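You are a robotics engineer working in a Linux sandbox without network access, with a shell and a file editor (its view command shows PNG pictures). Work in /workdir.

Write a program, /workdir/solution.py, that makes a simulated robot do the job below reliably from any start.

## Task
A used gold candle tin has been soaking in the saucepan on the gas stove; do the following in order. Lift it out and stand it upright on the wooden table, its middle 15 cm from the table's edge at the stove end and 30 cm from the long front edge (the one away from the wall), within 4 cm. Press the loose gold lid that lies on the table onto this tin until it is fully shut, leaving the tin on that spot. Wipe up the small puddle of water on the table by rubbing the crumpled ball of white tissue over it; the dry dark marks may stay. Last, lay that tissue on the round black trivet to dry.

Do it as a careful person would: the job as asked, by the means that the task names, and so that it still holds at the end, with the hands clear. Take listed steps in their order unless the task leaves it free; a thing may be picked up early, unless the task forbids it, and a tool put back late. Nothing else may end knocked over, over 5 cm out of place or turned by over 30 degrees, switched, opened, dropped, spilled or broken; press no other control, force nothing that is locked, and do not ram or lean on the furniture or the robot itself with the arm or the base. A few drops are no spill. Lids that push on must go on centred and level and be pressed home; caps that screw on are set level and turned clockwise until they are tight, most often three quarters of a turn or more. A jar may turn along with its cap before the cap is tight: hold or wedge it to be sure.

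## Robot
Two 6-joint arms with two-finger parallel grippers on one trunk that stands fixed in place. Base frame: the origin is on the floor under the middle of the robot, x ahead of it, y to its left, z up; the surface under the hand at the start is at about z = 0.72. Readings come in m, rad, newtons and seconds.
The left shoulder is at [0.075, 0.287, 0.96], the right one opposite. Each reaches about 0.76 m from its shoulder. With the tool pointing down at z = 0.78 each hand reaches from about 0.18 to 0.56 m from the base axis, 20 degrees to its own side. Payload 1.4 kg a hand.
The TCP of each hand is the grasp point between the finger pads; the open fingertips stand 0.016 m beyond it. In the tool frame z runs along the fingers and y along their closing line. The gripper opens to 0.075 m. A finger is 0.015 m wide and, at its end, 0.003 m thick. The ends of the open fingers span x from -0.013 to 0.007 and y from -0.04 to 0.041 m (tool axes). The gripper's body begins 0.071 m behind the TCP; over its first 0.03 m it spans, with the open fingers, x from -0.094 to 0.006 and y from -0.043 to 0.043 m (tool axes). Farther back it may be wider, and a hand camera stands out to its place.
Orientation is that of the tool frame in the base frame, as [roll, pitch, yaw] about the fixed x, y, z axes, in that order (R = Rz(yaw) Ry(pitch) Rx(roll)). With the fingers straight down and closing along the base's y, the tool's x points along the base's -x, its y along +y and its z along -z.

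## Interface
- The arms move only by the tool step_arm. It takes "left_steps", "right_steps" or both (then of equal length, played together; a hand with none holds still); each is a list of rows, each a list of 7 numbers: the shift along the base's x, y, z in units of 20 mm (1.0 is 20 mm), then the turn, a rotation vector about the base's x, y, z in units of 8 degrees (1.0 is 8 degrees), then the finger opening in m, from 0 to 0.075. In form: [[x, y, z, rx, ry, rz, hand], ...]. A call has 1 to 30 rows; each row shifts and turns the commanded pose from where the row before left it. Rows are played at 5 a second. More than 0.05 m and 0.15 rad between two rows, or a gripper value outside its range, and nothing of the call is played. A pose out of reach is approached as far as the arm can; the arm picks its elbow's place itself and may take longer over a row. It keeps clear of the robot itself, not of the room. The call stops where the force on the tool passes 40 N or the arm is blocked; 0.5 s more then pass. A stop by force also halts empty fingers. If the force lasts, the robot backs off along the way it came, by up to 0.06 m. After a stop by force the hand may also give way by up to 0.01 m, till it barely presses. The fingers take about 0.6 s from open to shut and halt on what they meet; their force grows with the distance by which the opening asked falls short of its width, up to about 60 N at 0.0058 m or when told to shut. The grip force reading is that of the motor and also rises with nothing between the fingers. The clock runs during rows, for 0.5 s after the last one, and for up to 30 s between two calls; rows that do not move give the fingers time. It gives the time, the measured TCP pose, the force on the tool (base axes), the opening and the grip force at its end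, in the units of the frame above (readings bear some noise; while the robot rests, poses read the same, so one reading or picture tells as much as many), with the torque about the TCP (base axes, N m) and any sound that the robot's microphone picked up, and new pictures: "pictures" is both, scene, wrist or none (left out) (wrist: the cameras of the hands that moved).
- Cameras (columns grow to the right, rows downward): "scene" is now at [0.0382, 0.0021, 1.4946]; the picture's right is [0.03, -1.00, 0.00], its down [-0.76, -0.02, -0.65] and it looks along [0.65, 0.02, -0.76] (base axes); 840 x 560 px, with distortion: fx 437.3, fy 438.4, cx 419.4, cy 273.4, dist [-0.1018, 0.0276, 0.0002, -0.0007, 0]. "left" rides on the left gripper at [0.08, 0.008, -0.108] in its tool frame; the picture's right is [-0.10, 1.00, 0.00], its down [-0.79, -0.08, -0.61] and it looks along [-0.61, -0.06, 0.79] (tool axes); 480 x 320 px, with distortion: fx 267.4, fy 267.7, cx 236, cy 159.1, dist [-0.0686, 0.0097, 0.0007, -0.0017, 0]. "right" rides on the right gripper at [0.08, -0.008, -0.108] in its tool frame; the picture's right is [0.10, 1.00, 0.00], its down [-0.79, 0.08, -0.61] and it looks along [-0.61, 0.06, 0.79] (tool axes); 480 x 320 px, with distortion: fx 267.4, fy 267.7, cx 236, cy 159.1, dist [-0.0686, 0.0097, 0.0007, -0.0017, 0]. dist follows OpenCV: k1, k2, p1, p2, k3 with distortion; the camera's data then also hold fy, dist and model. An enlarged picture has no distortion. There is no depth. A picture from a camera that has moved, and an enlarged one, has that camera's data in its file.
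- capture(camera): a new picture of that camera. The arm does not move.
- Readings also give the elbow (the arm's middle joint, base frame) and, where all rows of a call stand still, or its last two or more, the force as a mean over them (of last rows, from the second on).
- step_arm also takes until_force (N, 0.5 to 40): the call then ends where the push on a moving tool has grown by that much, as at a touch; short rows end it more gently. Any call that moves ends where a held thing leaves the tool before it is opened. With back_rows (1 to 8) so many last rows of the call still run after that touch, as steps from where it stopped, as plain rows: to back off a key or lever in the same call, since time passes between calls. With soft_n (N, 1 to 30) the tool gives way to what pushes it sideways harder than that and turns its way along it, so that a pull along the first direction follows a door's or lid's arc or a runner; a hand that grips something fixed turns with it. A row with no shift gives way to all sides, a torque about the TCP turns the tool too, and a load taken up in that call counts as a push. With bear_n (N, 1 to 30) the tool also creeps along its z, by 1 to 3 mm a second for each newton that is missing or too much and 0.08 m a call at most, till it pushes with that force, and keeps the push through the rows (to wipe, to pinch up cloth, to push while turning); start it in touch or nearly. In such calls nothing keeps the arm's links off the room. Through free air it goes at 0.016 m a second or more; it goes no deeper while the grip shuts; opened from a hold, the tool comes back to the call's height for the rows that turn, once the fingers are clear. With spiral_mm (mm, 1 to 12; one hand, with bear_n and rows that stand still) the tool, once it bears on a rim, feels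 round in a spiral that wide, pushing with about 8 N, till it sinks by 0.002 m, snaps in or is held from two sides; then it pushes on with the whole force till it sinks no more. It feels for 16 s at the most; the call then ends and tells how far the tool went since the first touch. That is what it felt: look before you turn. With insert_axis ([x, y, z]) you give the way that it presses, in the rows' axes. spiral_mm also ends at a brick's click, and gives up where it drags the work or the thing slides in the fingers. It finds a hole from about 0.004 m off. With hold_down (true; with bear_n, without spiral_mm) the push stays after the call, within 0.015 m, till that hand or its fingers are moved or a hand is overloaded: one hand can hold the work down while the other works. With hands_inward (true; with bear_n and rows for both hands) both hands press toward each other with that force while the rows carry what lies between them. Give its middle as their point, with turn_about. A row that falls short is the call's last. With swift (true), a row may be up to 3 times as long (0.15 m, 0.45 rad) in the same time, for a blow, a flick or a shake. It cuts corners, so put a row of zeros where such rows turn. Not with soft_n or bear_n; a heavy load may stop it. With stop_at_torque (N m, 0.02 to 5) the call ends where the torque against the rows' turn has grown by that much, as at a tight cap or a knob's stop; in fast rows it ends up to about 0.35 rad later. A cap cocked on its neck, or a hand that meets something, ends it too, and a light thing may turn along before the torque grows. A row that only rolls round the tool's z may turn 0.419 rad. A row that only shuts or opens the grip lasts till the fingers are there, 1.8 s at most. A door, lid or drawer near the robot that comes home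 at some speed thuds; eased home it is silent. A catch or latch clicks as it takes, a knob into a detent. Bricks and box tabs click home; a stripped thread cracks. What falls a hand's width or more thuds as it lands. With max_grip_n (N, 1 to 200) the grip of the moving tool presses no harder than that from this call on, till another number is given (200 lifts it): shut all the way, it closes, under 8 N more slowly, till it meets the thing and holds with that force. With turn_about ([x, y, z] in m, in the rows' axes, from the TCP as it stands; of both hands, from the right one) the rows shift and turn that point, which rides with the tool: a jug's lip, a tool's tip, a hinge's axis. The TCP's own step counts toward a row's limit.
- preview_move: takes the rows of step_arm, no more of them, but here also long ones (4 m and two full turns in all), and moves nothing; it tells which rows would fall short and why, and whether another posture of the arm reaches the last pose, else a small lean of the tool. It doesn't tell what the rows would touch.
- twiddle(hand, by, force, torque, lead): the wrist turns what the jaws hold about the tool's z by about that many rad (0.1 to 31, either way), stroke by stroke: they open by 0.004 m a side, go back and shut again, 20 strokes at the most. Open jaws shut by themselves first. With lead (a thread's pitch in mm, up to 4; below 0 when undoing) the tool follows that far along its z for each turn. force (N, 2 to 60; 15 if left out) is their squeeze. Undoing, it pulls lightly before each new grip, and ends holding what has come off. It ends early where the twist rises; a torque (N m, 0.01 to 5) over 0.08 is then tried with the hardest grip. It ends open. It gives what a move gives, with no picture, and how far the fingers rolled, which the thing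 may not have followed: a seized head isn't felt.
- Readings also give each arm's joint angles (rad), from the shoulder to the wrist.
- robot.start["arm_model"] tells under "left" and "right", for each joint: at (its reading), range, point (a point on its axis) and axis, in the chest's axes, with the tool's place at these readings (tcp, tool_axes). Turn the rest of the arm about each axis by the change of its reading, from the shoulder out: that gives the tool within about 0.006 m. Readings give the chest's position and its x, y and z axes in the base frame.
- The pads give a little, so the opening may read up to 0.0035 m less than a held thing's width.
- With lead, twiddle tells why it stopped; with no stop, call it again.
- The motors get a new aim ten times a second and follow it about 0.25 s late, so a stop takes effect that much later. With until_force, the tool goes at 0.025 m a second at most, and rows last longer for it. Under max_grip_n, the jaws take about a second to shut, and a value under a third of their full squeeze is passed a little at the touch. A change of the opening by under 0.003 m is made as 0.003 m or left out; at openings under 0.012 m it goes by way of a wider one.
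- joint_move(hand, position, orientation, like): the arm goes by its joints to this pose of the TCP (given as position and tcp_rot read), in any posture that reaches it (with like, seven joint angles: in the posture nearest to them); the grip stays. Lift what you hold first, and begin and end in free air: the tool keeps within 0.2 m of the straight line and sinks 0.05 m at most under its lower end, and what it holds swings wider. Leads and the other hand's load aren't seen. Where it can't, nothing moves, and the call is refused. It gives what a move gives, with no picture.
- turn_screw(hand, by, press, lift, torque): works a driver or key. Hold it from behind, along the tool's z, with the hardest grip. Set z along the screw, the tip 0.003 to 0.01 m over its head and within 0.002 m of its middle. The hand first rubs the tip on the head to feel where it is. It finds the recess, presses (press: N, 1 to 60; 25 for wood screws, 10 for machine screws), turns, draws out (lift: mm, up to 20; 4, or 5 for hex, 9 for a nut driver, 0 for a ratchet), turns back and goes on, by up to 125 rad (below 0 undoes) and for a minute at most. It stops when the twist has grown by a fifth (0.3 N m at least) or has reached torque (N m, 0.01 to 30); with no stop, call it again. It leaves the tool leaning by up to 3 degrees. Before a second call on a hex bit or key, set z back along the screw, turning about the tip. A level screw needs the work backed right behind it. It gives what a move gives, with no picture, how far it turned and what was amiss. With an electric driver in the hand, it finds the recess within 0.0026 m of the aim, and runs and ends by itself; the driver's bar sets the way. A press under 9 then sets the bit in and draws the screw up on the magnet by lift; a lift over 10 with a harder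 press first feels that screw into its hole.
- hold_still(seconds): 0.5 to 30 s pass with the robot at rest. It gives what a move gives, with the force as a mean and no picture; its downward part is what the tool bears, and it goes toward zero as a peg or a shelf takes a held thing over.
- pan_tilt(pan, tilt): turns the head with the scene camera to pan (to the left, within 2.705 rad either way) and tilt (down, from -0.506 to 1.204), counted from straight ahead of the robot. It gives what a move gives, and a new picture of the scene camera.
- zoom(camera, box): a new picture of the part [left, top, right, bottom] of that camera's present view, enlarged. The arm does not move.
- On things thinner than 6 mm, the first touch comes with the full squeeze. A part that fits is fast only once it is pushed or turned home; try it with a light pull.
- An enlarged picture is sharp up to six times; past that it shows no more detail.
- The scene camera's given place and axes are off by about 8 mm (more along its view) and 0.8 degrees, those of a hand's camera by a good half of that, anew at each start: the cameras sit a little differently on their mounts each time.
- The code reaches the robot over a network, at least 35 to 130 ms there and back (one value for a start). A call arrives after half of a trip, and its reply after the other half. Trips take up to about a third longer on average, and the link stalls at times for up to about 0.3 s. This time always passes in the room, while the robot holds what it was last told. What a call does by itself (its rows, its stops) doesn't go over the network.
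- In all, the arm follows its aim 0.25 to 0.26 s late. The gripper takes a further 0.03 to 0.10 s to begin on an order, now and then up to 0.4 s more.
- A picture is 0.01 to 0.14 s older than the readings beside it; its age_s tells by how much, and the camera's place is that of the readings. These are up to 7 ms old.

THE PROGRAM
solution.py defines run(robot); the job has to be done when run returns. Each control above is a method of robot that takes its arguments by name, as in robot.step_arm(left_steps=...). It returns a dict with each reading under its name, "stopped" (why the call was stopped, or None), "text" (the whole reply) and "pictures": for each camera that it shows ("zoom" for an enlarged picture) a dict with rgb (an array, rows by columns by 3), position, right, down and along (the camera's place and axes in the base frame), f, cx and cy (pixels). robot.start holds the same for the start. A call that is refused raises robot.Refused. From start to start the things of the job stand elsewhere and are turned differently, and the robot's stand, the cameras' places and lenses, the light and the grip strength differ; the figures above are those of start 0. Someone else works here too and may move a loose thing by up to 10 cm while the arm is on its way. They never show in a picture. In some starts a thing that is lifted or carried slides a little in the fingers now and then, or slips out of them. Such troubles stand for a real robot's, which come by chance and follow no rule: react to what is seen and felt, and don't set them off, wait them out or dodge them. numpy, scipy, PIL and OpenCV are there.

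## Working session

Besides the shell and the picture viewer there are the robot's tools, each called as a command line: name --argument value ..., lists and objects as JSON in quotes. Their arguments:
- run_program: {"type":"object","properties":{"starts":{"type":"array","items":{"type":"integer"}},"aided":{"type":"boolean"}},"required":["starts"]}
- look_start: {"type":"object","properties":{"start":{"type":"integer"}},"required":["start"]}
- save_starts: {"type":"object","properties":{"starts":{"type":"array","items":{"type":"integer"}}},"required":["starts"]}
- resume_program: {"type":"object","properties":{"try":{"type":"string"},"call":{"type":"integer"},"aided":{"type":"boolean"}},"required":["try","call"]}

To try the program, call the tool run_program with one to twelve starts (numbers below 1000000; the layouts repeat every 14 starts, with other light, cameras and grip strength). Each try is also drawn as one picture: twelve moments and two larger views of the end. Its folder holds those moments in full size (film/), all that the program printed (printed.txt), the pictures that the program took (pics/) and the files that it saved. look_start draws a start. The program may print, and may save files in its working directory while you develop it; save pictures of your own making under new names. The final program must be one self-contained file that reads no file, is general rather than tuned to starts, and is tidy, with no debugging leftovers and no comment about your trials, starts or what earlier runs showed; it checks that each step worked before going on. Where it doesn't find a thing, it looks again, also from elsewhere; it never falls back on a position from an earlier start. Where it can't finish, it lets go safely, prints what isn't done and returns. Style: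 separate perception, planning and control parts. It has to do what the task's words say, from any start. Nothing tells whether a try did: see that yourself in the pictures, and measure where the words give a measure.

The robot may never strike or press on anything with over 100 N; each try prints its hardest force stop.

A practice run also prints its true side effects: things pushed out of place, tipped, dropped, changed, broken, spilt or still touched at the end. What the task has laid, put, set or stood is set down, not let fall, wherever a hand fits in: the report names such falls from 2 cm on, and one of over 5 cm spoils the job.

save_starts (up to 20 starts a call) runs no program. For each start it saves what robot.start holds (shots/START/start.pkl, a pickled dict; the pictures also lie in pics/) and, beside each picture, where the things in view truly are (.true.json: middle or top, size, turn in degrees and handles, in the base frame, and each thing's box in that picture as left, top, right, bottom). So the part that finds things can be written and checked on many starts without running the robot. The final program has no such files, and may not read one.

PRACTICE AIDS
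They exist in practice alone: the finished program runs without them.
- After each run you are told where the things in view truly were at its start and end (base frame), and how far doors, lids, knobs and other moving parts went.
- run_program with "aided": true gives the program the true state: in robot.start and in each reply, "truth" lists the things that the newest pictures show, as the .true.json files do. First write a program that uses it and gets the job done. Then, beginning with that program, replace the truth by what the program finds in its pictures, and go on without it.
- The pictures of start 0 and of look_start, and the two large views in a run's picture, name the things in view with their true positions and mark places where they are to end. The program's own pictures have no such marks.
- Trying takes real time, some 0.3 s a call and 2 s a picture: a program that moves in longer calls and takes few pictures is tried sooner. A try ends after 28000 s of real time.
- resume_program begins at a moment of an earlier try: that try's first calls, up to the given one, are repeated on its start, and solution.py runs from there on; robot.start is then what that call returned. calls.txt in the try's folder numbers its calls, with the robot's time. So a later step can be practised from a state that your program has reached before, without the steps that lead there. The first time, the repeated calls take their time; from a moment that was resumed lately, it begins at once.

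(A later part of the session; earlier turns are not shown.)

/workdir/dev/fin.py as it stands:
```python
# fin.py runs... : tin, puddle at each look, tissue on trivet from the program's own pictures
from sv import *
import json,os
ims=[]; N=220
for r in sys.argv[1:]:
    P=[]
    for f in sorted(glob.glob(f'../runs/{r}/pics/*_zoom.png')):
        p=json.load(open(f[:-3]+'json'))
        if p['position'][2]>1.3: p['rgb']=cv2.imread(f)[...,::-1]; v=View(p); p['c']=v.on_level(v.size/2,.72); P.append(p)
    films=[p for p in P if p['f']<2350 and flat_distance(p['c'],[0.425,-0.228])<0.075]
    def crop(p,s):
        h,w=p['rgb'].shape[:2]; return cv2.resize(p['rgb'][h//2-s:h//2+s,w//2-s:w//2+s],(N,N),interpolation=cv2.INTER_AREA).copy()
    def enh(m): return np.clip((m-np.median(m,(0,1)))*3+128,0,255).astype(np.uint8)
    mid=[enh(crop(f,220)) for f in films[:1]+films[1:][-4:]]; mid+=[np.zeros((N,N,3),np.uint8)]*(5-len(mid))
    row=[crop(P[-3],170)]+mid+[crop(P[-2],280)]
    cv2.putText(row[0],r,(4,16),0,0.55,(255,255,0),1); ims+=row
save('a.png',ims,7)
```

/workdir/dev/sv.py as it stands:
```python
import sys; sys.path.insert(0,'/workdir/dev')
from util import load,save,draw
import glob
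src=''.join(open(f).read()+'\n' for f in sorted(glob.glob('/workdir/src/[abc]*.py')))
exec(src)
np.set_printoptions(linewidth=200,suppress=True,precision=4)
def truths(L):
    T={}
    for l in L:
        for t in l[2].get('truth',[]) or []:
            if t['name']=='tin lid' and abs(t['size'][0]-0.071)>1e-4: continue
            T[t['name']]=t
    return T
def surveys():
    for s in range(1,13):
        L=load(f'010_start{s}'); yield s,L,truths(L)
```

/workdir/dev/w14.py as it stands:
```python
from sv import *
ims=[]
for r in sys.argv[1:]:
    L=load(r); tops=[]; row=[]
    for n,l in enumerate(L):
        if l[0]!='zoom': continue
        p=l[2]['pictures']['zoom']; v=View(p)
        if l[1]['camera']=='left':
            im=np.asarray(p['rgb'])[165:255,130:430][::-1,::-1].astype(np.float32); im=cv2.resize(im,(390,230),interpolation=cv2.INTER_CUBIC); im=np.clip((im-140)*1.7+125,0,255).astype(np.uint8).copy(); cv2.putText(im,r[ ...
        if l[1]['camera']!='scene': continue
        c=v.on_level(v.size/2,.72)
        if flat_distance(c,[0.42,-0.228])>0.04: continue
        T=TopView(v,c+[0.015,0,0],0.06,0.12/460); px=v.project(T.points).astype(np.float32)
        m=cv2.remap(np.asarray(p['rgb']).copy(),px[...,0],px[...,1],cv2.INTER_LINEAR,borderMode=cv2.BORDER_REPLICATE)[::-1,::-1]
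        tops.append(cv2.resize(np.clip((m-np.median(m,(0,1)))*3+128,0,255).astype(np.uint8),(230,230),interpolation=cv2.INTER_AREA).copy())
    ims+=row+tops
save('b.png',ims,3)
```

View /workdir/dev/a.png

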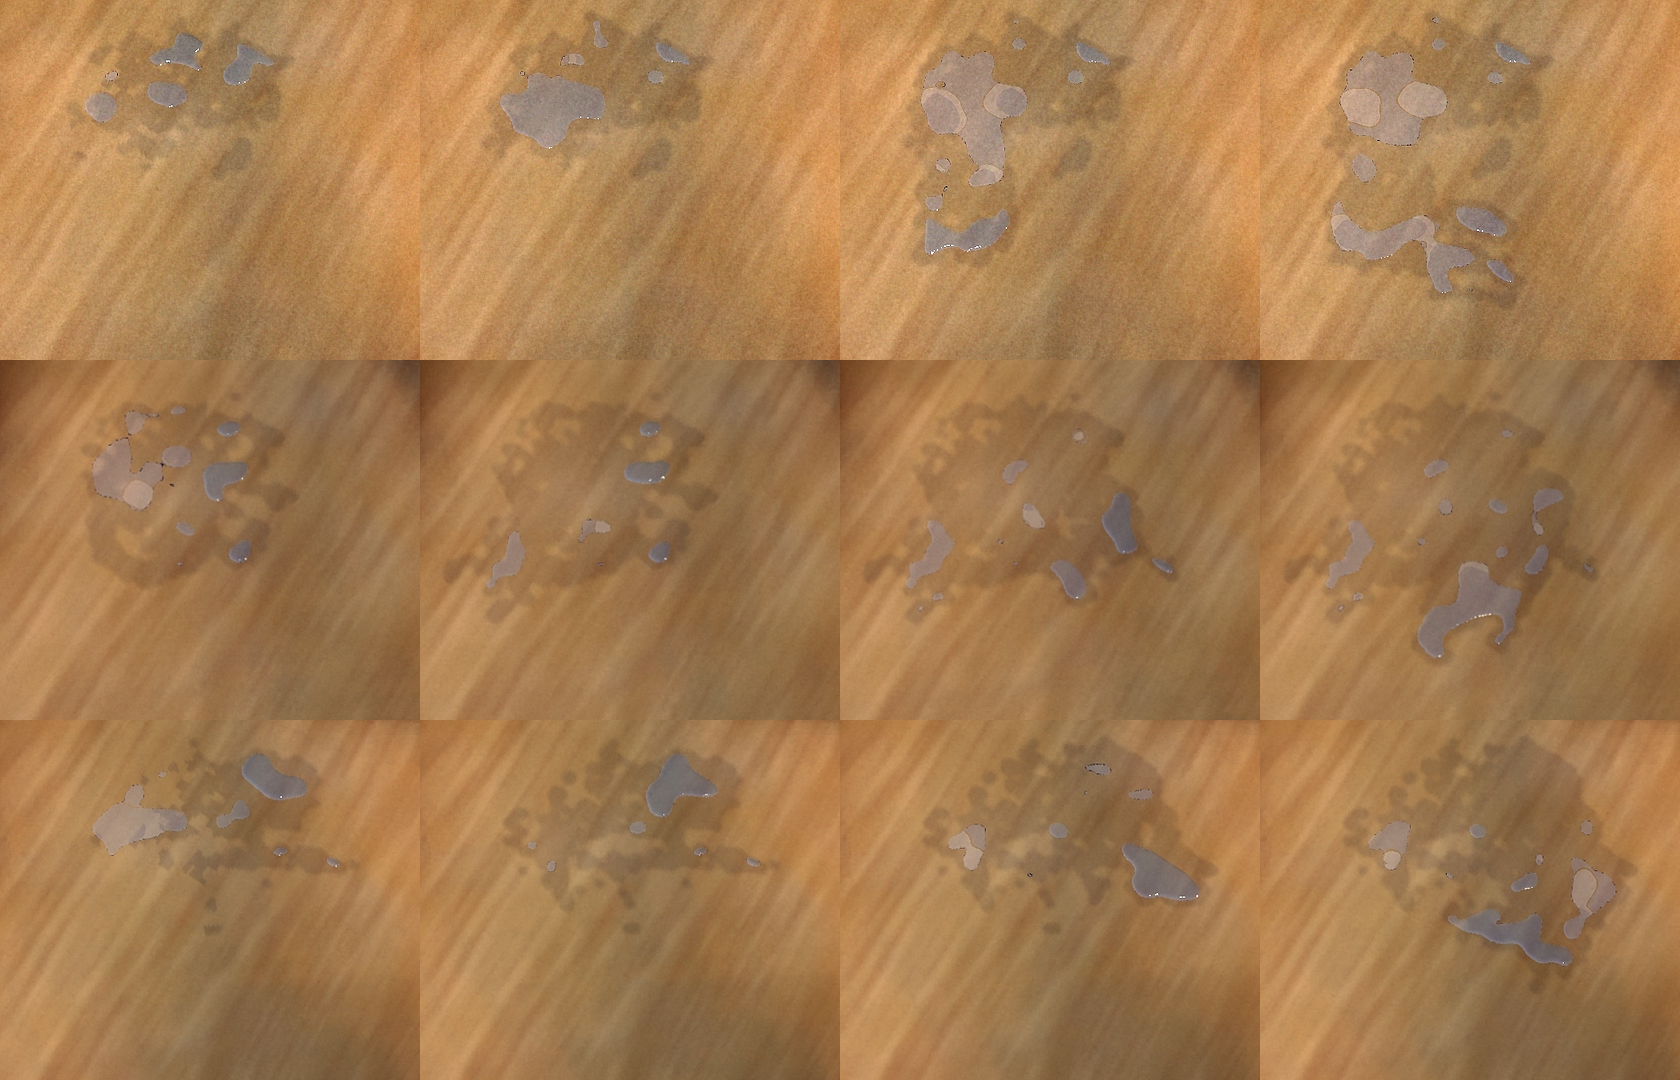

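```bash
cd /workdir/dev; cat ../runs/064_start18/notes.txt | cut -c1-160; python3 w14.py 064_start18
```

```text
7 t=246 peek laid [[-32.0, 19.0, 14.0], [-46.0, 15.0, 0.0], [-40.0, -9.0, 1.0], [-17.0, 13.0, 5.0]] [-37.  16.   6.]
11 t=253 gap 0.0026 0.0026 51.7
12 t=253 peek squeezed [[-34.0, 20.0, 15.0], [-48.0, 16.0, 0.0], [-46.0, 16.0, 0.0], [-20.0, 16.0, 10.0]] [-38.  18.   6.]
14 t=270 gap 0.0026 52.2
15 t=270 peek held [[-33.0, 20.0, 40.0], [-47.0, 16.0, 25.0], [-45.0, 16.0, 25.0], [-20.0, 16.0, 35.0]] [-38.  18.  31.]
21 t=275 film wrung 9.4
27 t=303 peek dab [[19.0, -14.0, 15.0], [5.0, -19.0, 0.0], [9.0, -24.0, 0.0], [33.0, -22.0, 9.0]] [ 15. -19.   6.]
29 t=306 gap 0.003 0.003 25.6
34 t=311 film dab 8.1
```

View /workdir/dev/a.png

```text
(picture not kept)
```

```bash
cd /workdir/dev; tail -n 2 w14.py | cut -c1-200; ls -lt *.png | head -3
```

```text
    ims+=row+tops
save('b.png',ims,3)
-rw-r--r-- 1 agent agent  909440 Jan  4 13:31 b.png
-rw-r--r-- 1 agent agent 1939620 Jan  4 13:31 a.png
-rw-r--r-- 1 agent agent 1189788 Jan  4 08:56 c.png
```

View /workdir/dev/b.png

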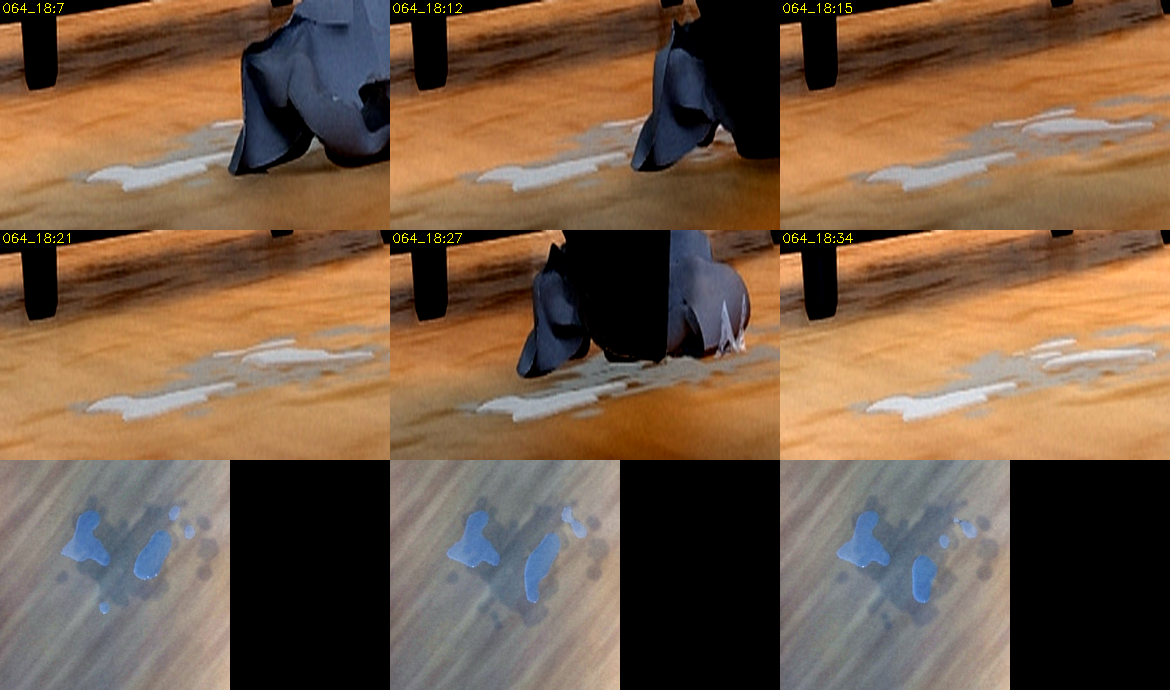

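run_program --starts '[139,140,141,142,143,144,145,146,147,148]'

```text
start 139: the program ran to its end; ended at 465 s after 228 calls; force stops 0; side effects: none; picture: runs/076_start139/film.png
truly, at the start (base frame, m): used tin middle [0.389, 0.233, 0.775], turned -45.0 degrees; table middle top [0.601, -0.177, 0.72], turned -45.0 degrees; crumpled tissue middle [0.658, -0.157, 0.729], its own corners [[0.613, -0.15, 0.726], [0.663, -0.19, 0.72], [0.699, -0.158, 0.72], [0.656, -0.124, 0.721]], 61% lying open; trivet top [0.522, -0.368, 0.738], turned 44.0 degrees; saucepan middle [0.431, 0.176, 0.785], turned -57.0 degrees; tin lid middle [0.58, -0.042, 0.726], turned -45.0 degrees; gas knob middle [0.272, 0.213, 0.644], turned to -0.0 degrees (shut 0.0, open -120.0); trivet middle [0.522, -0.368, 0.729], turned 44.0 degrees; pen cap middle [0.623, 0.198, 0.724], turned -108.0 degrees; bottle cap middle [0.692, 0.158, 0.772], turned -37.0 degrees; tin lid middle [0.677, 0.226, 0.769], turned -47.0 degrees; tin lid middle [0.704, 0.103, 0.769], turned -51.0 degrees; lighter middle [0.69, -0.062, 0.726], turned -15.0 degrees; fineliner pen middle [0.66, 0.187, 0.724], turned -108.0 degrees; oil bottle middle [0.692, 0.158, 0.749], turned -37.0 degrees; candle tin middle [0.677, 0.226, 0.747], turned -47.0 degrees
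truly, at the end (base frame, m): used tin middle [0.463, -0.09, 0.747], turned -86.0 degrees; table middle top [0.601, -0.177, 0.72], turned -45.0 degrees; crumpled tissue middle [0.527, -0.352, 0.747], its own corners [[0.507, -0.324, 0.744], [0.532, -0.357, 0.738], [0.54, -0.37, 0.75], [0.547, -0.342, 0.75]], 25% lying open; trivet top [0.522, -0.368, 0.738], turned 44.0 degrees; saucepan middle [0.431, 0.176, 0.785], turned -57.0 degrees; trivet middle [0.522, -0.368, 0.729], turned 44.0 degrees; gas knob middle [0.272, 0.213, 0.644], turned to -0.0 degrees (shut 0.0, open -120.0)
truly, parts that move: gas knob turns from 0 (shut) to -120 (open) degrees: -0 at the start, -0 to -0 on the way, -0 at the end; scale power button slides from 0 (shut) to 1 (open) mm: -0 at the start, -0 to -0 on the way, -0 at the end; scale tare button slides from 0 (shut) to 1 (open) mm: -0 at the start, -0 to -0 on the way, -0 at the end; scale light button slides from 0 (shut) to 1 (open) mm: -0 at the start, -0 to -0 on the way, -0 at the end; notebook cover turns from 0 (shut) to 178 (open) degrees: -0 at the start, -0 to -0 on the way, -0 at the end; lighter button slides from 0 (shut) to 4 (open) mm: -0 at the start, -0 to -0 on the way, -0 at the end
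The soaked tissue leaves drops and a thin film on 15 square cm

start 140: the program ran to its end; ended at 446 s after 210 calls; force stops 0; side effects: none; picture: runs/076_start140/film.png
truly, at the start (base frame, m): used tin middle [0.389, 0.233, 0.775], turned -45.0 degrees; table middle top [0.601, -0.177, 0.72], turned -45.0 degrees; crumpled tissue middle [0.658, -0.157, 0.729], its own corners [[0.613, -0.15, 0.726], [0.663, -0.19, 0.72], [0.699, -0.158, 0.72], [0.656, -0.124, 0.721]], 61% lying open; trivet top [0.556, -0.457, 0.738], turned -122.0 degrees; saucepan middle [0.431, 0.176, 0.785], turned -57.0 degrees; gas knob middle [0.272, 0.213, 0.644], turned to -0.0 degrees (shut 0.0, open -120.0); pen cap middle [0.623, 0.198, 0.724], turned -108.0 degrees; tin lid middle [0.58, -0.042, 0.726], turned -45.0 degrees; tin lid middle [0.677, 0.226, 0.769], turned -47.0 degrees; bottle cap middle [0.692, 0.158, 0.772], turned -37.0 degrees; fineliner pen middle [0.66, 0.187, 0.724], turned -108.0 degrees; candle tin middle [0.677, 0.226, 0.747], turned -47.0 degrees; oil bottle middle [0.692, 0.158, 0.749], turned -37.0 degrees; tin lid middle [0.704, 0.103, 0.769], turned -51.0 degrees; bottle cap middle [0.716, 0.165, 0.772], turned 75.0 degrees; candle tin middle [0.704, 0.103, 0.747], turned -51.0 degrees
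truly, at the end (base frame, m): used tin middle [0.444, -0.095, 0.747], turned -84.0 degrees; table middle top [0.601, -0.177, 0.72], turned -45.0 degrees; crumpled tissue middle [0.564, -0.44, 0.745], its own corners [[0.536, -0.43, 0.756], [0.574, -0.45, 0.738], [0.582, -0.451, 0.743], [0.565, -0.42, 0.738]], 24% lying open; trivet top [0.556, -0.457, 0.738], turned -122.0 degrees; saucepan middle [0.431, 0.176, 0.785], turned -57.0 degrees; trivet middle [0.556, -0.457, 0.729], turned -122.0 degrees; gas knob middle [0.272, 0.213, 0.644], turned to -0.0 degrees (shut 0.0, open -120.0)
truly, parts that move: gas knob turns from 0 (shut) to -120 (open) degrees: -0 at the start, -0 to -0 on the way, -0 at the end; scale power button slides from 0 (shut) to 1 (open) mm: -0 at the start, -0 to -0 on the way, -0 at the end; scale tare button slides from 0 (shut) to 1 (open) mm: -0 at the start, -0 to -0 on the way, -0 at the end; scale light button slides from 0 (shut) to 1 (open) mm: -0 at the start, -0 to -0 on the way, -0 at the end; lighter button slides from 0 (shut) to 4 (open) mm: -0 at the start, -0 to -0 on the way, -0 at the end; notebook cover turns from 0 (shut) to 178 (open) degrees: -0 at the start, -0 to -0 on the way, -0 at the end
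The soaked tissue leaves drops and a thin film on 10 square cm

start 141: the program ran to its end; ended at 503 s after 256 calls; force stops 0; side effects: none; picture: runs/076_start141/film.png
truly, at the start (base frame, m): used tin middle [0.424, 0.269, 0.775], turned -45.0 degrees; table middle top [0.636, -0.141, 0.72], turned -45.0 degrees; crumpled tissue middle [0.694, -0.121, 0.729], its own corners [[0.648, -0.115, 0.726], [0.698, -0.155, 0.72], [0.734, -0.123, 0.72], [0.691, -0.089, 0.721]], 61% lying open; trivet top [0.574, -0.397, 0.738], turned -117.0 degrees; saucepan middle [0.467, 0.212, 0.785], turned -57.0 degrees; tin lid middle [0.615, -0.007, 0.726], turned -45.0 degrees; trivet middle [0.574, -0.397, 0.729], turned -117.0 degrees; gas knob middle [0.308, 0.248, 0.644], turned to -0.0 degrees (shut 0.0, open -120.0); lighter middle [0.725, -0.027, 0.726], turned -15.0 degrees
truly, at the end (base frame, m): used tin middle [0.487, -0.06, 0.747], turned -90.0 degrees; table middle top [0.636, -0.141, 0.72], turned -45.0 degrees; crumpled tissue middle [0.579, -0.4, 0.747], its own corners [[0.556, -0.376, 0.747], [0.582, -0.388, 0.739], [0.585, -0.408, 0.74], [0.599, -0.394, 0.753]], 22% lying open; trivet top [0.574, -0.397, 0.738], turned -117.0 degrees; saucepan middle [0.467, 0.212, 0.785], turned -57.0 degrees; gas knob middle [0.308, 0.248, 0.644], turned to -0.0 degrees (shut 0.0, open -120.0); trivet middle [0.574, -0.397, 0.729], turned -117.0 degrees
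truly, parts that move: gas knob turns from 0 (shut) to -120 (open) degrees: -0 at the start, -0 to -0 on the way, -0 at the end; lighter button slides from 0 (shut) to 4 (open) mm: -0 at the start, -0 to -0 on the way, -0 at the end; scale power button slides from 0 (shut) to 1 (open) mm: -0 at the start, -0 to -0 on the way, -0 at the end; notebook cover turns from 0 (shut) to 178 (open) degrees: -0 at the start, -0 to -0 on the way, -0 at the end
Setback: the lid is not where the right hand expects it
The soaked tissue leaves drops and a thin film on 9 square cm

start 142: the program ran to its end; ended at 440 s after 213 calls; force stops 0; side effects: none; picture: runs/076_start142/film.png
truly, at the start (base frame, m): used tin middle [0.389, 0.233, 0.775], turned -45.0 degrees; table middle top [0.601, -0.177, 0.72], turned -45.0 degrees; crumpled tissue middle [0.658, -0.157, 0.729], its own corners [[0.613, -0.15, 0.726], [0.663, -0.19, 0.72], [0.699, -0.158, 0.72], [0.656, -0.124, 0.721]], 61% lying open; trivet top [0.583, -0.315, 0.738], turned 44.0 degrees; saucepan middle [0.431, 0.176, 0.785], turned -57.0 degrees; tin lid middle [0.58, -0.042, 0.726], turned -45.0 degrees; trivet middle [0.583, -0.315, 0.729], turned 44.0 degrees; gas knob middle [0.272, 0.213, 0.644], turned to -0.0 degrees (shut 0.0, open -120.0); lighter middle [0.69, -0.062, 0.726], turned -15.0 degrees; tin lid middle [0.701, 0.035, 0.751], turned -43.0 degrees; candle tin middle [0.701, 0.035, 0.738], turned -43.0 degrees; pen cap middle [0.623, 0.198, 0.724], turned -108.0 degrees
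truly, at the end (base frame, m): used tin middle [0.44, -0.091, 0.747], turned -79.0 degrees; table middle top [0.601, -0.177, 0.72], turned -45.0 degrees; crumpled tissue middle [0.603, -0.298, 0.746], its own corners [[0.568, -0.28, 0.75], [0.609, -0.318, 0.741], [0.625, -0.302, 0.738], [0.595, -0.285, 0.738]], 28% lying open; trivet top [0.583, -0.315, 0.738], turned 44.0 degrees; saucepan middle [0.431, 0.176, 0.785], turned -57.0 degrees; gas knob middle [0.272, 0.213, 0.644], turned to -0.0 degrees (shut 0.0, open -120.0)
truly, parts that move: gas knob turns from 0 (shut) to -120 (open) degrees: -0 at the start, -0 to -0 on the way, -0 at the end; lighter button slides from 0 (shut) to 4 (open) mm: -0 at the start, -0 to -0 on the way, -0 at the end; scale power button slides from 0 (shut) to 1 (open) mm: -0 at the start, -0 to -0 on the way, -0 at the end; scale light button slides from 0 (shut) to 1 (open) mm: -0 at the start, -0 to -0 on the way, -0 at the end; notebook cover turns from 0 (shut) to 178 (open) degrees: -0 at the start, -0 to -0 on the way, -0 at the end
The soaked tissue leaves drops and a thin film on 7 square cm

start 143: the program ran to its end; ended at 487 s after 237 calls; force stops 0; side effects: none; picture: runs/076_start143/film.png
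truly, at the start (base frame, m): used tin middle [0.424, 0.198, 0.775], turned -45.0 degrees; table middle top [0.636, -0.212, 0.72], turned -45.0 degrees; crumpled tissue middle [0.694, -0.192, 0.729], its own corners [[0.648, -0.185, 0.726], [0.698, -0.226, 0.72], [0.734, -0.194, 0.72], [0.691, -0.159, 0.721]], 61% lying open; trivet top [0.607, -0.387, 0.738], turned 22.0 degrees; saucepan middle [0.467, 0.141, 0.785], turned -57.0 degrees; gas knob middle [0.308, 0.178, 0.644], turned to -0.0 degrees (shut 0.0, open -120.0); tin lid middle [0.615, -0.078, 0.726], turned -45.0 degrees; pen cap middle [0.659, 0.162, 0.724], turned -108.0 degrees; fineliner pen middle [0.695, 0.152, 0.724], turned -108.0 degrees; tin lid middle [0.74, 0.068, 0.769], turned -51.0 degrees; candle tin middle [0.712, 0.19, 0.747], turned -47.0 degrees; tin lid middle [0.736, 0.0, 0.751], turned -43.0 degrees
truly, at the end (base frame, m): used tin middle [0.494, -0.118, 0.747], turned -72.0 degrees; table middle top [0.636, -0.212, 0.72], turned -45.0 degrees; crumpled tissue middle [0.624, -0.366, 0.745], its own corners [[0.597, -0.352, 0.749], [0.641, -0.369, 0.739], [0.645, -0.397, 0.748], [0.629, -0.345, 0.744]], 24% lying open; trivet top [0.607, -0.387, 0.738], turned 22.0 degrees; saucepan middle [0.467, 0.141, 0.785], turned -57.0 degrees
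truly, parts that move: gas knob turns from 0 (shut) to -120 (open) degrees: -0 at the start, -0 to -0 on the way, -0 at the end; lighter button slides from 0 (shut) to 4 (open) mm: -0 at the start, -0 to -0 on the way, -0 at the end; scale power button slides from 0 (shut) to 1 (open) mm: -0 at the start, -0 to -0 on the way, -0 at the end; notebook cover turns from 0 (shut) to 178 (open) degrees: -0 at the start, -0 to -0 on the way, -0 at the end
Setback: the left arm stopped: stopped in row 6 (left hand): the held thing left the tool; the commanded pose is now the measured one
The soaked tissue leaves drops and a thin film on 13 square cm

start 144: the program ran to its end; ended at 437 s after 218 calls; force stops 0; side effects: none; picture: runs/076_start144/film.png
truly, at the start (base frame, m): used tin middle [0.389, 0.233, 0.775], turned -45.0 degrees; table middle top [0.601, -0.177, 0.72], turned -45.0 degrees; crumpled tissue middle [0.658, -0.157, 0.729], its own corners [[0.613, -0.15, 0.726], [0.663, -0.19, 0.72], [0.699, -0.158, 0.72], [0.656, -0.124, 0.721]], 61% lying open; trivet top [0.6, -0.442, 0.738], turned -18.0 degrees; saucepan middle [0.431, 0.176, 0.785], turned -57.0 degrees; gas knob middle [0.272, 0.213, 0.644], turned to -0.0 degrees (shut 0.0, open -120.0); tin lid middle [0.58, -0.042, 0.726], turned -45.0 degrees
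truly, at the end (base frame, m): used tin middle [0.451, -0.09, 0.747], turned -85.0 degrees; table middle top [0.601, -0.177, 0.72], turned -45.0 degrees; crumpled tissue middle [0.611, -0.451, 0.749], its own corners [[0.593, -0.455, 0.76], [0.597, -0.445, 0.74], [0.623, -0.446, 0.74], [0.621, -0.446, 0.767]], 19% lying open; trivet top [0.6, -0.442, 0.738], turned -18.0 degrees; saucepan middle [0.431, 0.176, 0.785], turned -57.0 degrees; gas knob middle [0.272, 0.213, 0.644], turned to -0.0 degrees (shut 0.0, open -120.0)
truly, parts that move: gas knob turns from 0 (shut) to -120 (open) degrees: -0 at the start, -0 to -0 on the way, -0 at the end; lighter button slides from 0 (shut) to 4 (open) mm: -0 at the start, -0 to -0 on the way, -0 at the end; scale power button slides from 0 (shut) to 1 (open) mm: -0 at the start, -0 to -0 on the way, -0 at the end; scale tare button slides from 0 (shut) to 1 (open) mm: -0 at the start, -0 to -0 on the way, -0 at the end; scale light button slides from 0 (shut) to 1 (open) mm: -0 at the start, -0 to -0 on the way, -0 at the end; notebook cover turns from 0 (shut) to 178 (open) degrees: -0 at the start, -0 to -0 on the way, -0 at the end
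The soaked tissue leaves drops and a thin film on 15 square cm

start 145: the program ran to its end; ended at 423 s after 210 calls; force stops 0; side effects: none; picture: runs/076_start145/film.png
truly, at the start (base frame, m): used tin middle [0.389, 0.233, 0.775], turned -45.0 degrees; table middle top [0.601, -0.177, 0.72], turned -45.0 degrees; crumpled tissue middle [0.658, -0.157, 0.729], its own corners [[0.613, -0.15, 0.726], [0.663, -0.19, 0.72], [0.699, -0.158, 0.72], [0.656, -0.124, 0.721]], 61% lying open; saucepan middle [0.431, 0.176, 0.785], turned -57.0 degrees; tin lid middle [0.58, -0.042, 0.726], turned -45.0 degrees; trivet middle [0.552, -0.356, 0.729], turned 71.0 degrees; gas knob middle [0.272, 0.213, 0.644], turned to -0.0 degrees (shut 0.0, open -120.0)
truly, at the end (base frame, m): used tin middle [0.445, -0.081, 0.747], turned -86.0 degrees; table middle top [0.601, -0.177, 0.72], turned -45.0 degrees; crumpled tissue middle [0.563, -0.351, 0.745], its own corners [[0.535, -0.341, 0.754], [0.582, -0.353, 0.738], [0.602, -0.359, 0.744], [0.552, -0.338, 0.744]], 26% lying open; trivet top [0.552, -0.356, 0.738], turned 71.0 degrees; saucepan middle [0.431, 0.176, 0.785], turned -57.0 degrees; gas knob middle [0.272, 0.213, 0.644], turned to -0.0 degrees (shut 0.0, open -120.0); trivet middle [0.552, -0.356, 0.729], turned 71.0 degrees
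truly, parts that move: gas knob turns from 0 (shut) to -120 (open) degrees: -0 at the start, -0 to -0 on the way, -0 at the end; lighter button slides from 0 (shut) to 4 (open) mm: -0 at the start, -0 to -0 on the way, -0 at the end; scale power button slides from 0 (shut) to 1 (open) mm: -0 at the start, -0 to -0 on the way, -0 at the end; scale tare button slides from 0 (shut) to 1 (open) mm: -0 at the start, -0 to -0 on the way, -0 at the end; notebook cover turns from 0 (shut) to 178 (open) degrees: -0 at the start, -0 to -0 on the way, -0 at the end
The soaked tissue leaves drops and a thin film on 16 square cm

start 146: the program ran to its end; ended at 412 s after 191 calls; force stops 0; side effects: none; picture: runs/076_start146/film.png
truly, at the start (base frame, m): used tin middle [0.389, 0.233, 0.775], turned -45.0 degrees; table middle top [0.601, -0.177, 0.72], turned -45.0 degrees; crumpled tissue middle [0.658, -0.157, 0.729], its own corners [[0.613, -0.15, 0.726], [0.663, -0.19, 0.72], [0.699, -0.158, 0.72], [0.656, -0.124, 0.721]], 61% lying open; trivet top [0.527, -0.438, 0.738], turned -136.0 degrees; saucepan middle [0.431, 0.176, 0.785], turned -57.0 degrees; tin lid middle [0.58, -0.042, 0.726], turned -45.0 degrees; trivet middle [0.527, -0.438, 0.729], turned -136.0 degrees; gas knob middle [0.272, 0.213, 0.644], turned to -0.0 degrees (shut 0.0, open -120.0); lighter middle [0.69, -0.062, 0.726], turned -15.0 degrees
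truly, at the end (base frame, m): used tin middle [0.451, -0.088, 0.747], turned -84.0 degrees; table middle top [0.601, -0.177, 0.72], turned -45.0 degrees; crumpled tissue middle [0.534, -0.439, 0.746], its own corners [[0.504, -0.423, 0.757], [0.529, -0.434, 0.738], [0.56, -0.449, 0.738], [0.541, -0.425, 0.738]], 23% lying open; trivet top [0.527, -0.438, 0.738], turned -136.0 degrees; saucepan middle [0.431, 0.176, 0.785], turned -57.0 degrees; trivet middle [0.527, -0.438, 0.729], turned -136.0 degrees; gas knob middle [0.272, 0.213, 0.644], turned to -0.0 degrees (shut 0.0, open -120.0)
truly, parts that move: gas knob turns from 0 (shut) to -120 (open) degrees: -0 at the start, -0 to -0 on the way, -0 at the end; lighter button slides from 0 (shut) to 4 (open) mm: -0 at the start, -0 to -0 on the way, -0 at the end; scale power button slides from 0 (shut) to 1 (open) mm: -0 at the start, -0 to -0 on the way, -0 at the end; scale tare button slides from 0 (shut) to 1 (open) mm: -0 at the start, -0 to -0 on the way, -0 at the end; notebook cover turns from 0 (shut) to 178 (open) degrees: -0 at the start, -0 to -0 on the way, -0 at the end
The soaked tissue leaves drops and a thin film on 11 square cm

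start 147: the program ran to its end; ended at 453 s after 225 calls; force stops 0; side effects: none; picture: runs/076_start147/film.png
truly, at the start (base frame, m): used tin middle [0.389, 0.233, 0.775], turned -45.0 degrees; table middle top [0.601, -0.177, 0.72], turned -45.0 degrees; crumpled tissue middle [0.658, -0.157, 0.729], its own corners [[0.613, -0.15, 0.726], [0.663, -0.19, 0.72], [0.699, -0.158, 0.72], [0.656, -0.124, 0.721]], 61% lying open; trivet top [0.545, -0.445, 0.738], turned -167.0 degrees; saucepan middle [0.431, 0.176, 0.785], turned -57.0 degrees; gas knob middle [0.272, 0.213, 0.644], turned to -0.0 degrees (shut 0.0, open -120.0); tin lid middle [0.58, -0.042, 0.726], turned -45.0 degrees; pen cap middle [0.623, 0.198, 0.724], turned -108.0 degrees; bottle cap middle [0.692, 0.158, 0.772], turned -37.0 degrees; tin lid middle [0.677, 0.226, 0.769], turned -47.0 degrees; tin lid middle [0.704, 0.103, 0.769], turned -51.0 degrees; fineliner pen middle [0.66, 0.187, 0.724], turned -108.0 degrees; oil bottle middle [0.692, 0.158, 0.749], turned -37.0 degrees; tin lid middle [0.701, 0.035, 0.751], turned -43.0 degrees; candle tin middle [0.677, 0.226, 0.747], turned -47.0 degrees; candle tin middle [0.704, 0.103, 0.747], turned -51.0 degrees
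truly, at the end (base frame, m): used tin middle [0.455, -0.09, 0.747], turned -87.0 degrees; table middle top [0.601, -0.177, 0.72], turned -45.0 degrees; crumpled tissue middle [0.55, -0.425, 0.745], its own corners [[0.536, -0.409, 0.758], [0.544, -0.425, 0.739], [0.57, -0.454, 0.743], [0.546, -0.417, 0.74]], 28% lying open; trivet top [0.545, -0.445, 0.738], turned -167.0 degrees; saucepan middle [0.431, 0.176, 0.785], turned -57.0 degrees; trivet middle [0.545, -0.445, 0.729], turned -167.0 degrees; gas knob middle [0.272, 0.213, 0.644], turned to -0.0 degrees (shut 0.0, open -120.0)
truly, parts that move: gas knob turns from 0 (shut) to -120 (open) degrees: -0 at the start, -0 to -0 on the way, -0 at the end; lighter button slides from 0 (shut) to 4 (open) mm: -0 at the start, -0 to -0 on the way, -0 at the end; notebook cover turns from 0 (shut) to 178 (open) degrees: -0 at the start, -0 to -0 on the way, -0 at the end
The soaked tissue leaves drops and a thin film on 22 square cm

start 148: the program ran to its end; ended at 432 s after 215 calls; force stops 0; side effects: none; picture: runs/076_start148/film.png
truly, at the start (base frame, m): used tin middle [0.389, 0.233, 0.775], turned -45.0 degrees; table middle top [0.601, -0.177, 0.72], turned -45.0 degrees; crumpled tissue middle [0.658, -0.157, 0.729], its own corners [[0.613, -0.15, 0.726], [0.663, -0.19, 0.72], [0.699, -0.158, 0.72], [0.656, -0.124, 0.721]], 61% lying open; trivet middle [0.564, -0.346, 0.729], turned -20.0 degrees; tin lid middle [0.58, -0.042, 0.726], turned -45.0 degrees; saucepan middle [0.431, 0.176, 0.785], turned -57.0 degrees; gas knob middle [0.272, 0.213, 0.644], turned to -0.0 degrees (shut 0.0, open -120.0); lighter middle [0.69, -0.062, 0.726], turned -15.0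 degrees; bottle cap middle [0.712, 0.326, 0.907], turned -45.0 degrees; brown bottle middle [0.712, 0.326, 0.816], turned -45.0 degrees; lighter button middle [0.726, -0.066, 0.726], slid to -0.0 (shut 0.0, open 0.004)
truly, at the end (base frame, m): used tin middle [0.445, -0.102, 0.747], turned -85.0 degrees; table middle top [0.601, -0.177, 0.72], turned -45.0 degrees; crumpled tissue middle [0.572, -0.332, 0.746], its own corners [[0.548, -0.34, 0.752], [0.578, -0.335, 0.739], [0.592, -0.322, 0.743], [0.566, -0.32, 0.739]], 23% lying open; trivet top [0.564, -0.346, 0.738], turned -20.0 degrees; saucepan middle [0.431, 0.176, 0.785], turned -57.0 degrees; gas knob middle [0.272, 0.213, 0.644], turned to -0.0 degrees (shut 0.0, open -120.0); trivet middle [0.564, -0.346, 0.729], turned -20.0 degrees
truly, parts that move: gas knob turns from 0 (shut) to -120 (open) degrees: -0 at the start, -0 to -0 on the way, -0 at the end; lighter button slides from 0 (shut) to 4 (open) mm: -0 at the start, -0 to -0 on the way, -0 at the end; notebook cover turns from 0 (shut) to 178 (open) degrees: -0 at the start, -0 to -0 on the way, -0 at the end
The soaked tissue leaves drops and a thin film on 13 square cm
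```

```bash
cd /workdir/dev; python3 - <<'EOF'
import numpy as np
d={139:((.463,-.09),(.601,-.177)),140:((.444,-.095),(.601,-.177)),141:((.487,-.06),(.636,-.141)),142:((.44,-.091),(.601,-.177)),143:((.494,-.118),(.636,-.212)),144:((.451,-.09),(.601,-.177)),145:((.445,-.081),(.601,-.177)),146:((.451,-.088),(.601,-.177)),147:((.455,-.09),(.601,-.177)),148:((.445,-.102),(.601,-.177))}
print({k:round(float(np.linalg.norm(np.array(a)-b-[-.156,.085]))*1e3) for k,(a,b) in d.items()})
EOF
sed 's/N=220/N=170/' fin.py > fin2.py; python3 fin2.py 076_start{139..148}; for s in 141 143; do ls ../runs/076_start$s/pics | grep png | head -48 | tr '\n' ' '; echo; done; cat allp.py
```

```text
{139: 18, 140: 3, 141: 8, 142: 5, 143: 17, 144: 6, 145: 11, 146: 7, 147: 10, 148: 10}
000_left.png 000_right.png 000_scene.png 002_scene.png 003_zoom.png 007_zoom.png 012_zoom.png 017_zoom.png 019_zoom.png 022_zoom.png 027_zoom.png 032_zoom.png 049_scene.png 050_zoom.png 051_scene.png 052_zoom.png 056_zoom.png 061_zoom.png 065_scene.png 066_zoom.png 070_zoom.png 072_zoom.png 075_zoom.png 081_zoom.png 084_zoom.png 101_scene.png 102_zoom.png 103_scene.png 104_zoom.png 108_zoom.png 110_zoom.png 112_zoom.png 114_zoom.png 117_zoom.png 136_zoom.png 138_zoom.png 140_zoom.png 145_zoom.png 151_zoom.png 153_zoom.png 159_zoom.png 163_zoom.png 181_scene.png 182_zoom.png 183_scene.png 184_zoom.png 185_scene.png 186_zoom.png 
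000_left.png 000_right.png 000_scene.png 004_scene.png 005_zoom.png 009_zoom.png 014_zoom.png 019_zoom.png 021_zoom.png 024_zoom.png 037_scene.png 038_zoom.png 039_zoom.png 043_zoom.png 045_zoom.png 048_zoom.png 053_zoom.png 058_zoom.png 075_scene.png 076_zoom.png 077_scene.png 078_zoom.png 082_zoom.png 087_zoom.png 089_zoom.png 091_zoom.png 112_zoom.png 114_zoom.png 116_zoom.png 118_zoom.png 123_zoom.png 128_zoom.png 130_zoom.png 137_zoom.png 141_zoom.png 160_scene.png 161_zoom.png 162_scene.png 163_zoom.png 164_scene.png 165_zoom.png 166_scene.png 169_right.png 171_right.png 187_zoom.png 199_right.png 221_zoom.png 225_right.png 
import cv2,numpy as np,glob,json,sys
r,a,b,out=sys.argv[1],int(sys.argv[2]),int(sys.argv[3]),sys.argv[4]; ims=[]; W,H,C=225,150,7
for f in sorted(glob.glob(f'/workdir/runs/{r}/pics/*.png')):
    n=f.split('/')[-1]
    if 'scene' in n or not a<=int(n[:3])<=b: continue
    im=cv2.imread(f); h,w=im.shape[:2]; c=min(W/w,H/h); im=cv2.resize(im,(int(w*c),int(h*c)),interpolation=cv2.INTER_AREA)
    c=np.zeros((H,W,3),np.uint8); c[:im.shape[0],:im.shape[1]]=im; cv2.putText(c,n[:3],(4,16),0,0.55,(0,255,255),2); ims.append(c)
while len(ims)%C: ims.append(np.zeros_like(ims[0]))
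cv2.imwrite('/workdir/dev/'+out,np.vstack([np.hstack(ims[i:i+C]) for i in range(0,len(ims),C)]))
```

View /workdir/dev/a.png

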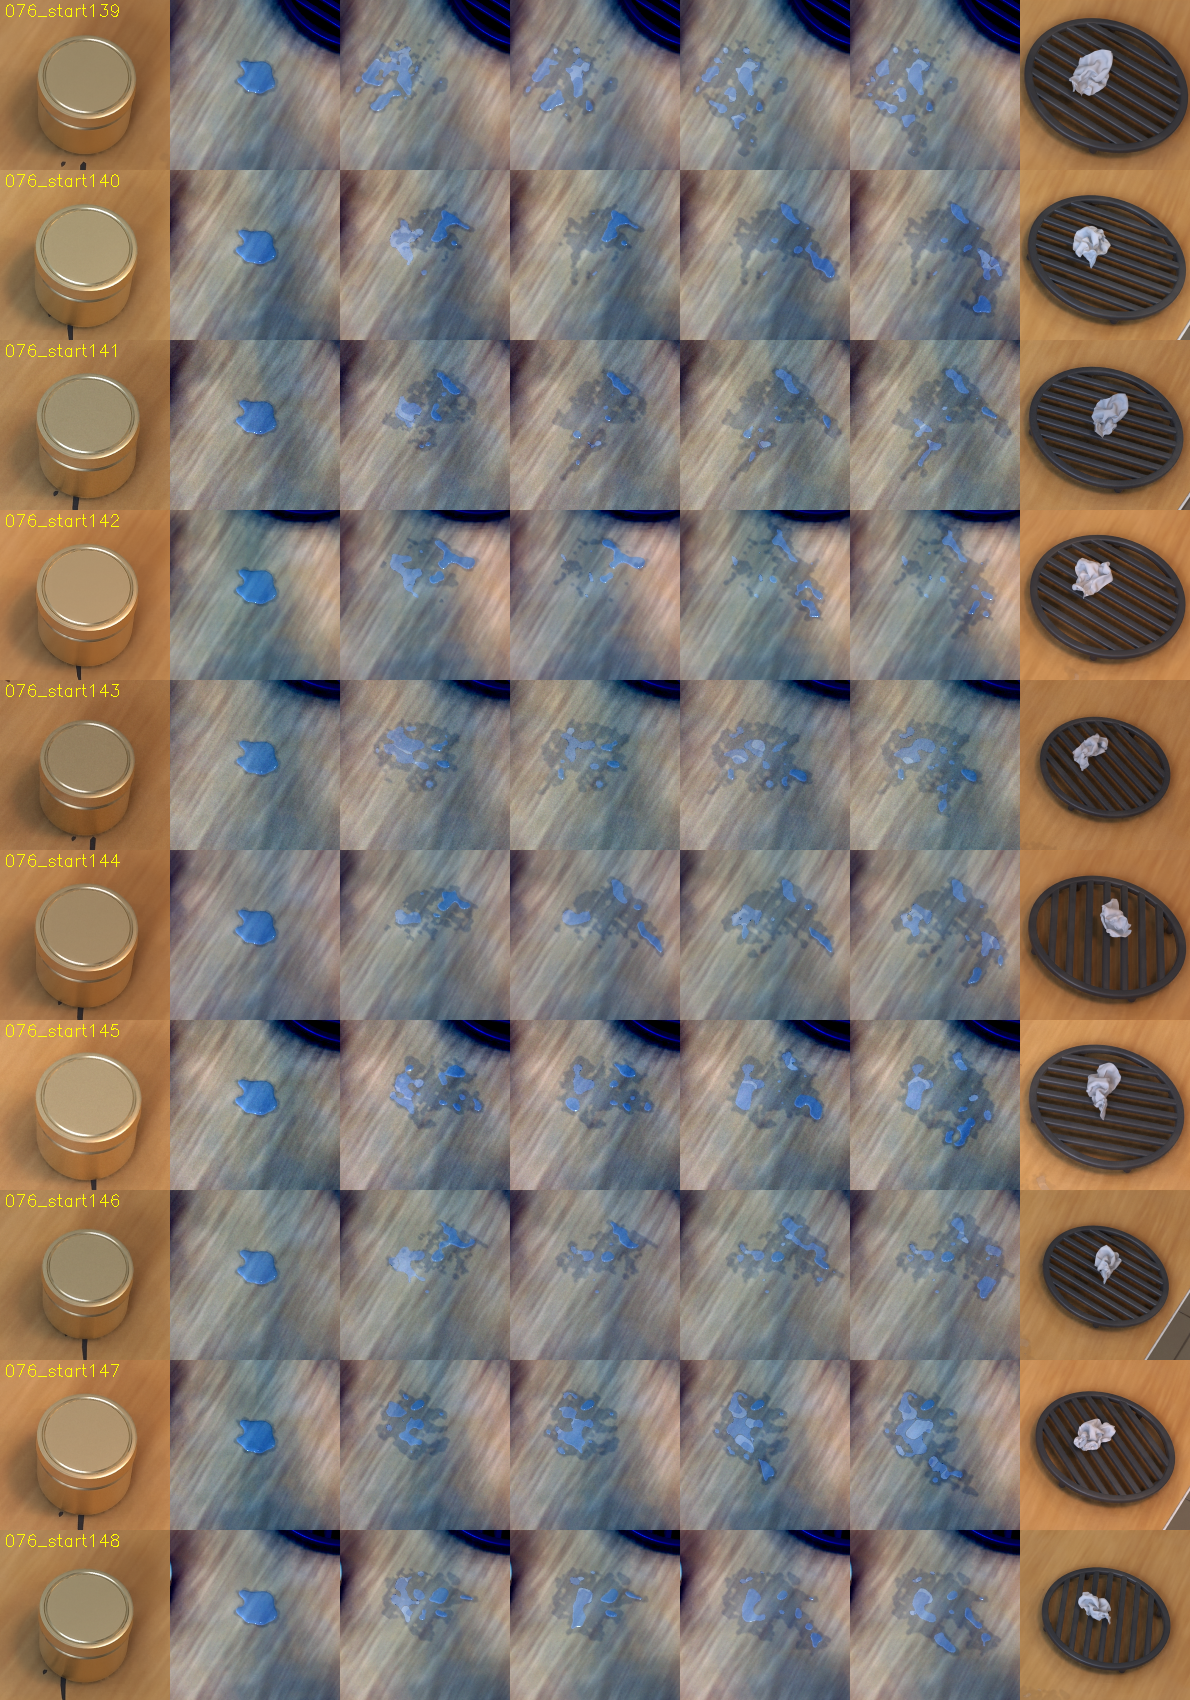

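```bash
cd /workdir/dev; python3 - <<'EOF'
import cv2,numpy as np
def g(r,n,crop=None):
    im=cv2.imread(f'/workdir/runs/076_start{r}/pics/{n}.png')
    if 'scene' in n: im=im[170:370,220:520]
    im=cv2.resize(im,(300,200),interpolation=cv2.INTER_AREA); cv2.putText(im,f'{r}:{n}',(4,16),0,0.55,(0,255,255),2); return im
rows=[[g(141,n) for n in ('002_scene','051_scene','061_zoom','065_scene','066_zoom')],[g(141,n) for n in ('070_zoom','081_zoom','101_scene','104_zoom','108_zoom')],[g(143,n) for n in ('004_scene','024_zoom','037_scene','039_zoom','075_scene')]]
cv2.imwrite('a.png',np.vstack([np.hstack(r) for r in rows]))
EOF
sed -n 14,30p ../runs/076_start143/calls.txt | tr '\n' ';'
```

```text
14 30.5 s step_arm;15 30.6 s zoom;16 32.9 s step_arm;17 33.0 s zoom;18 34.3 s step_arm;19 34.4 s zoom;20 37.3 s step_arm;21 39.4 s step_arm;22 41.7 s step_arm;23 43.2 s step_arm;24 44.6 s step_arm;25 46.0 s step_arm;26 47.9 s step_arm;27 49.1 s step_arm;28 52.4 s step_arm;29 53.5 s pan_tilt;30 53.9 s zoom;
```

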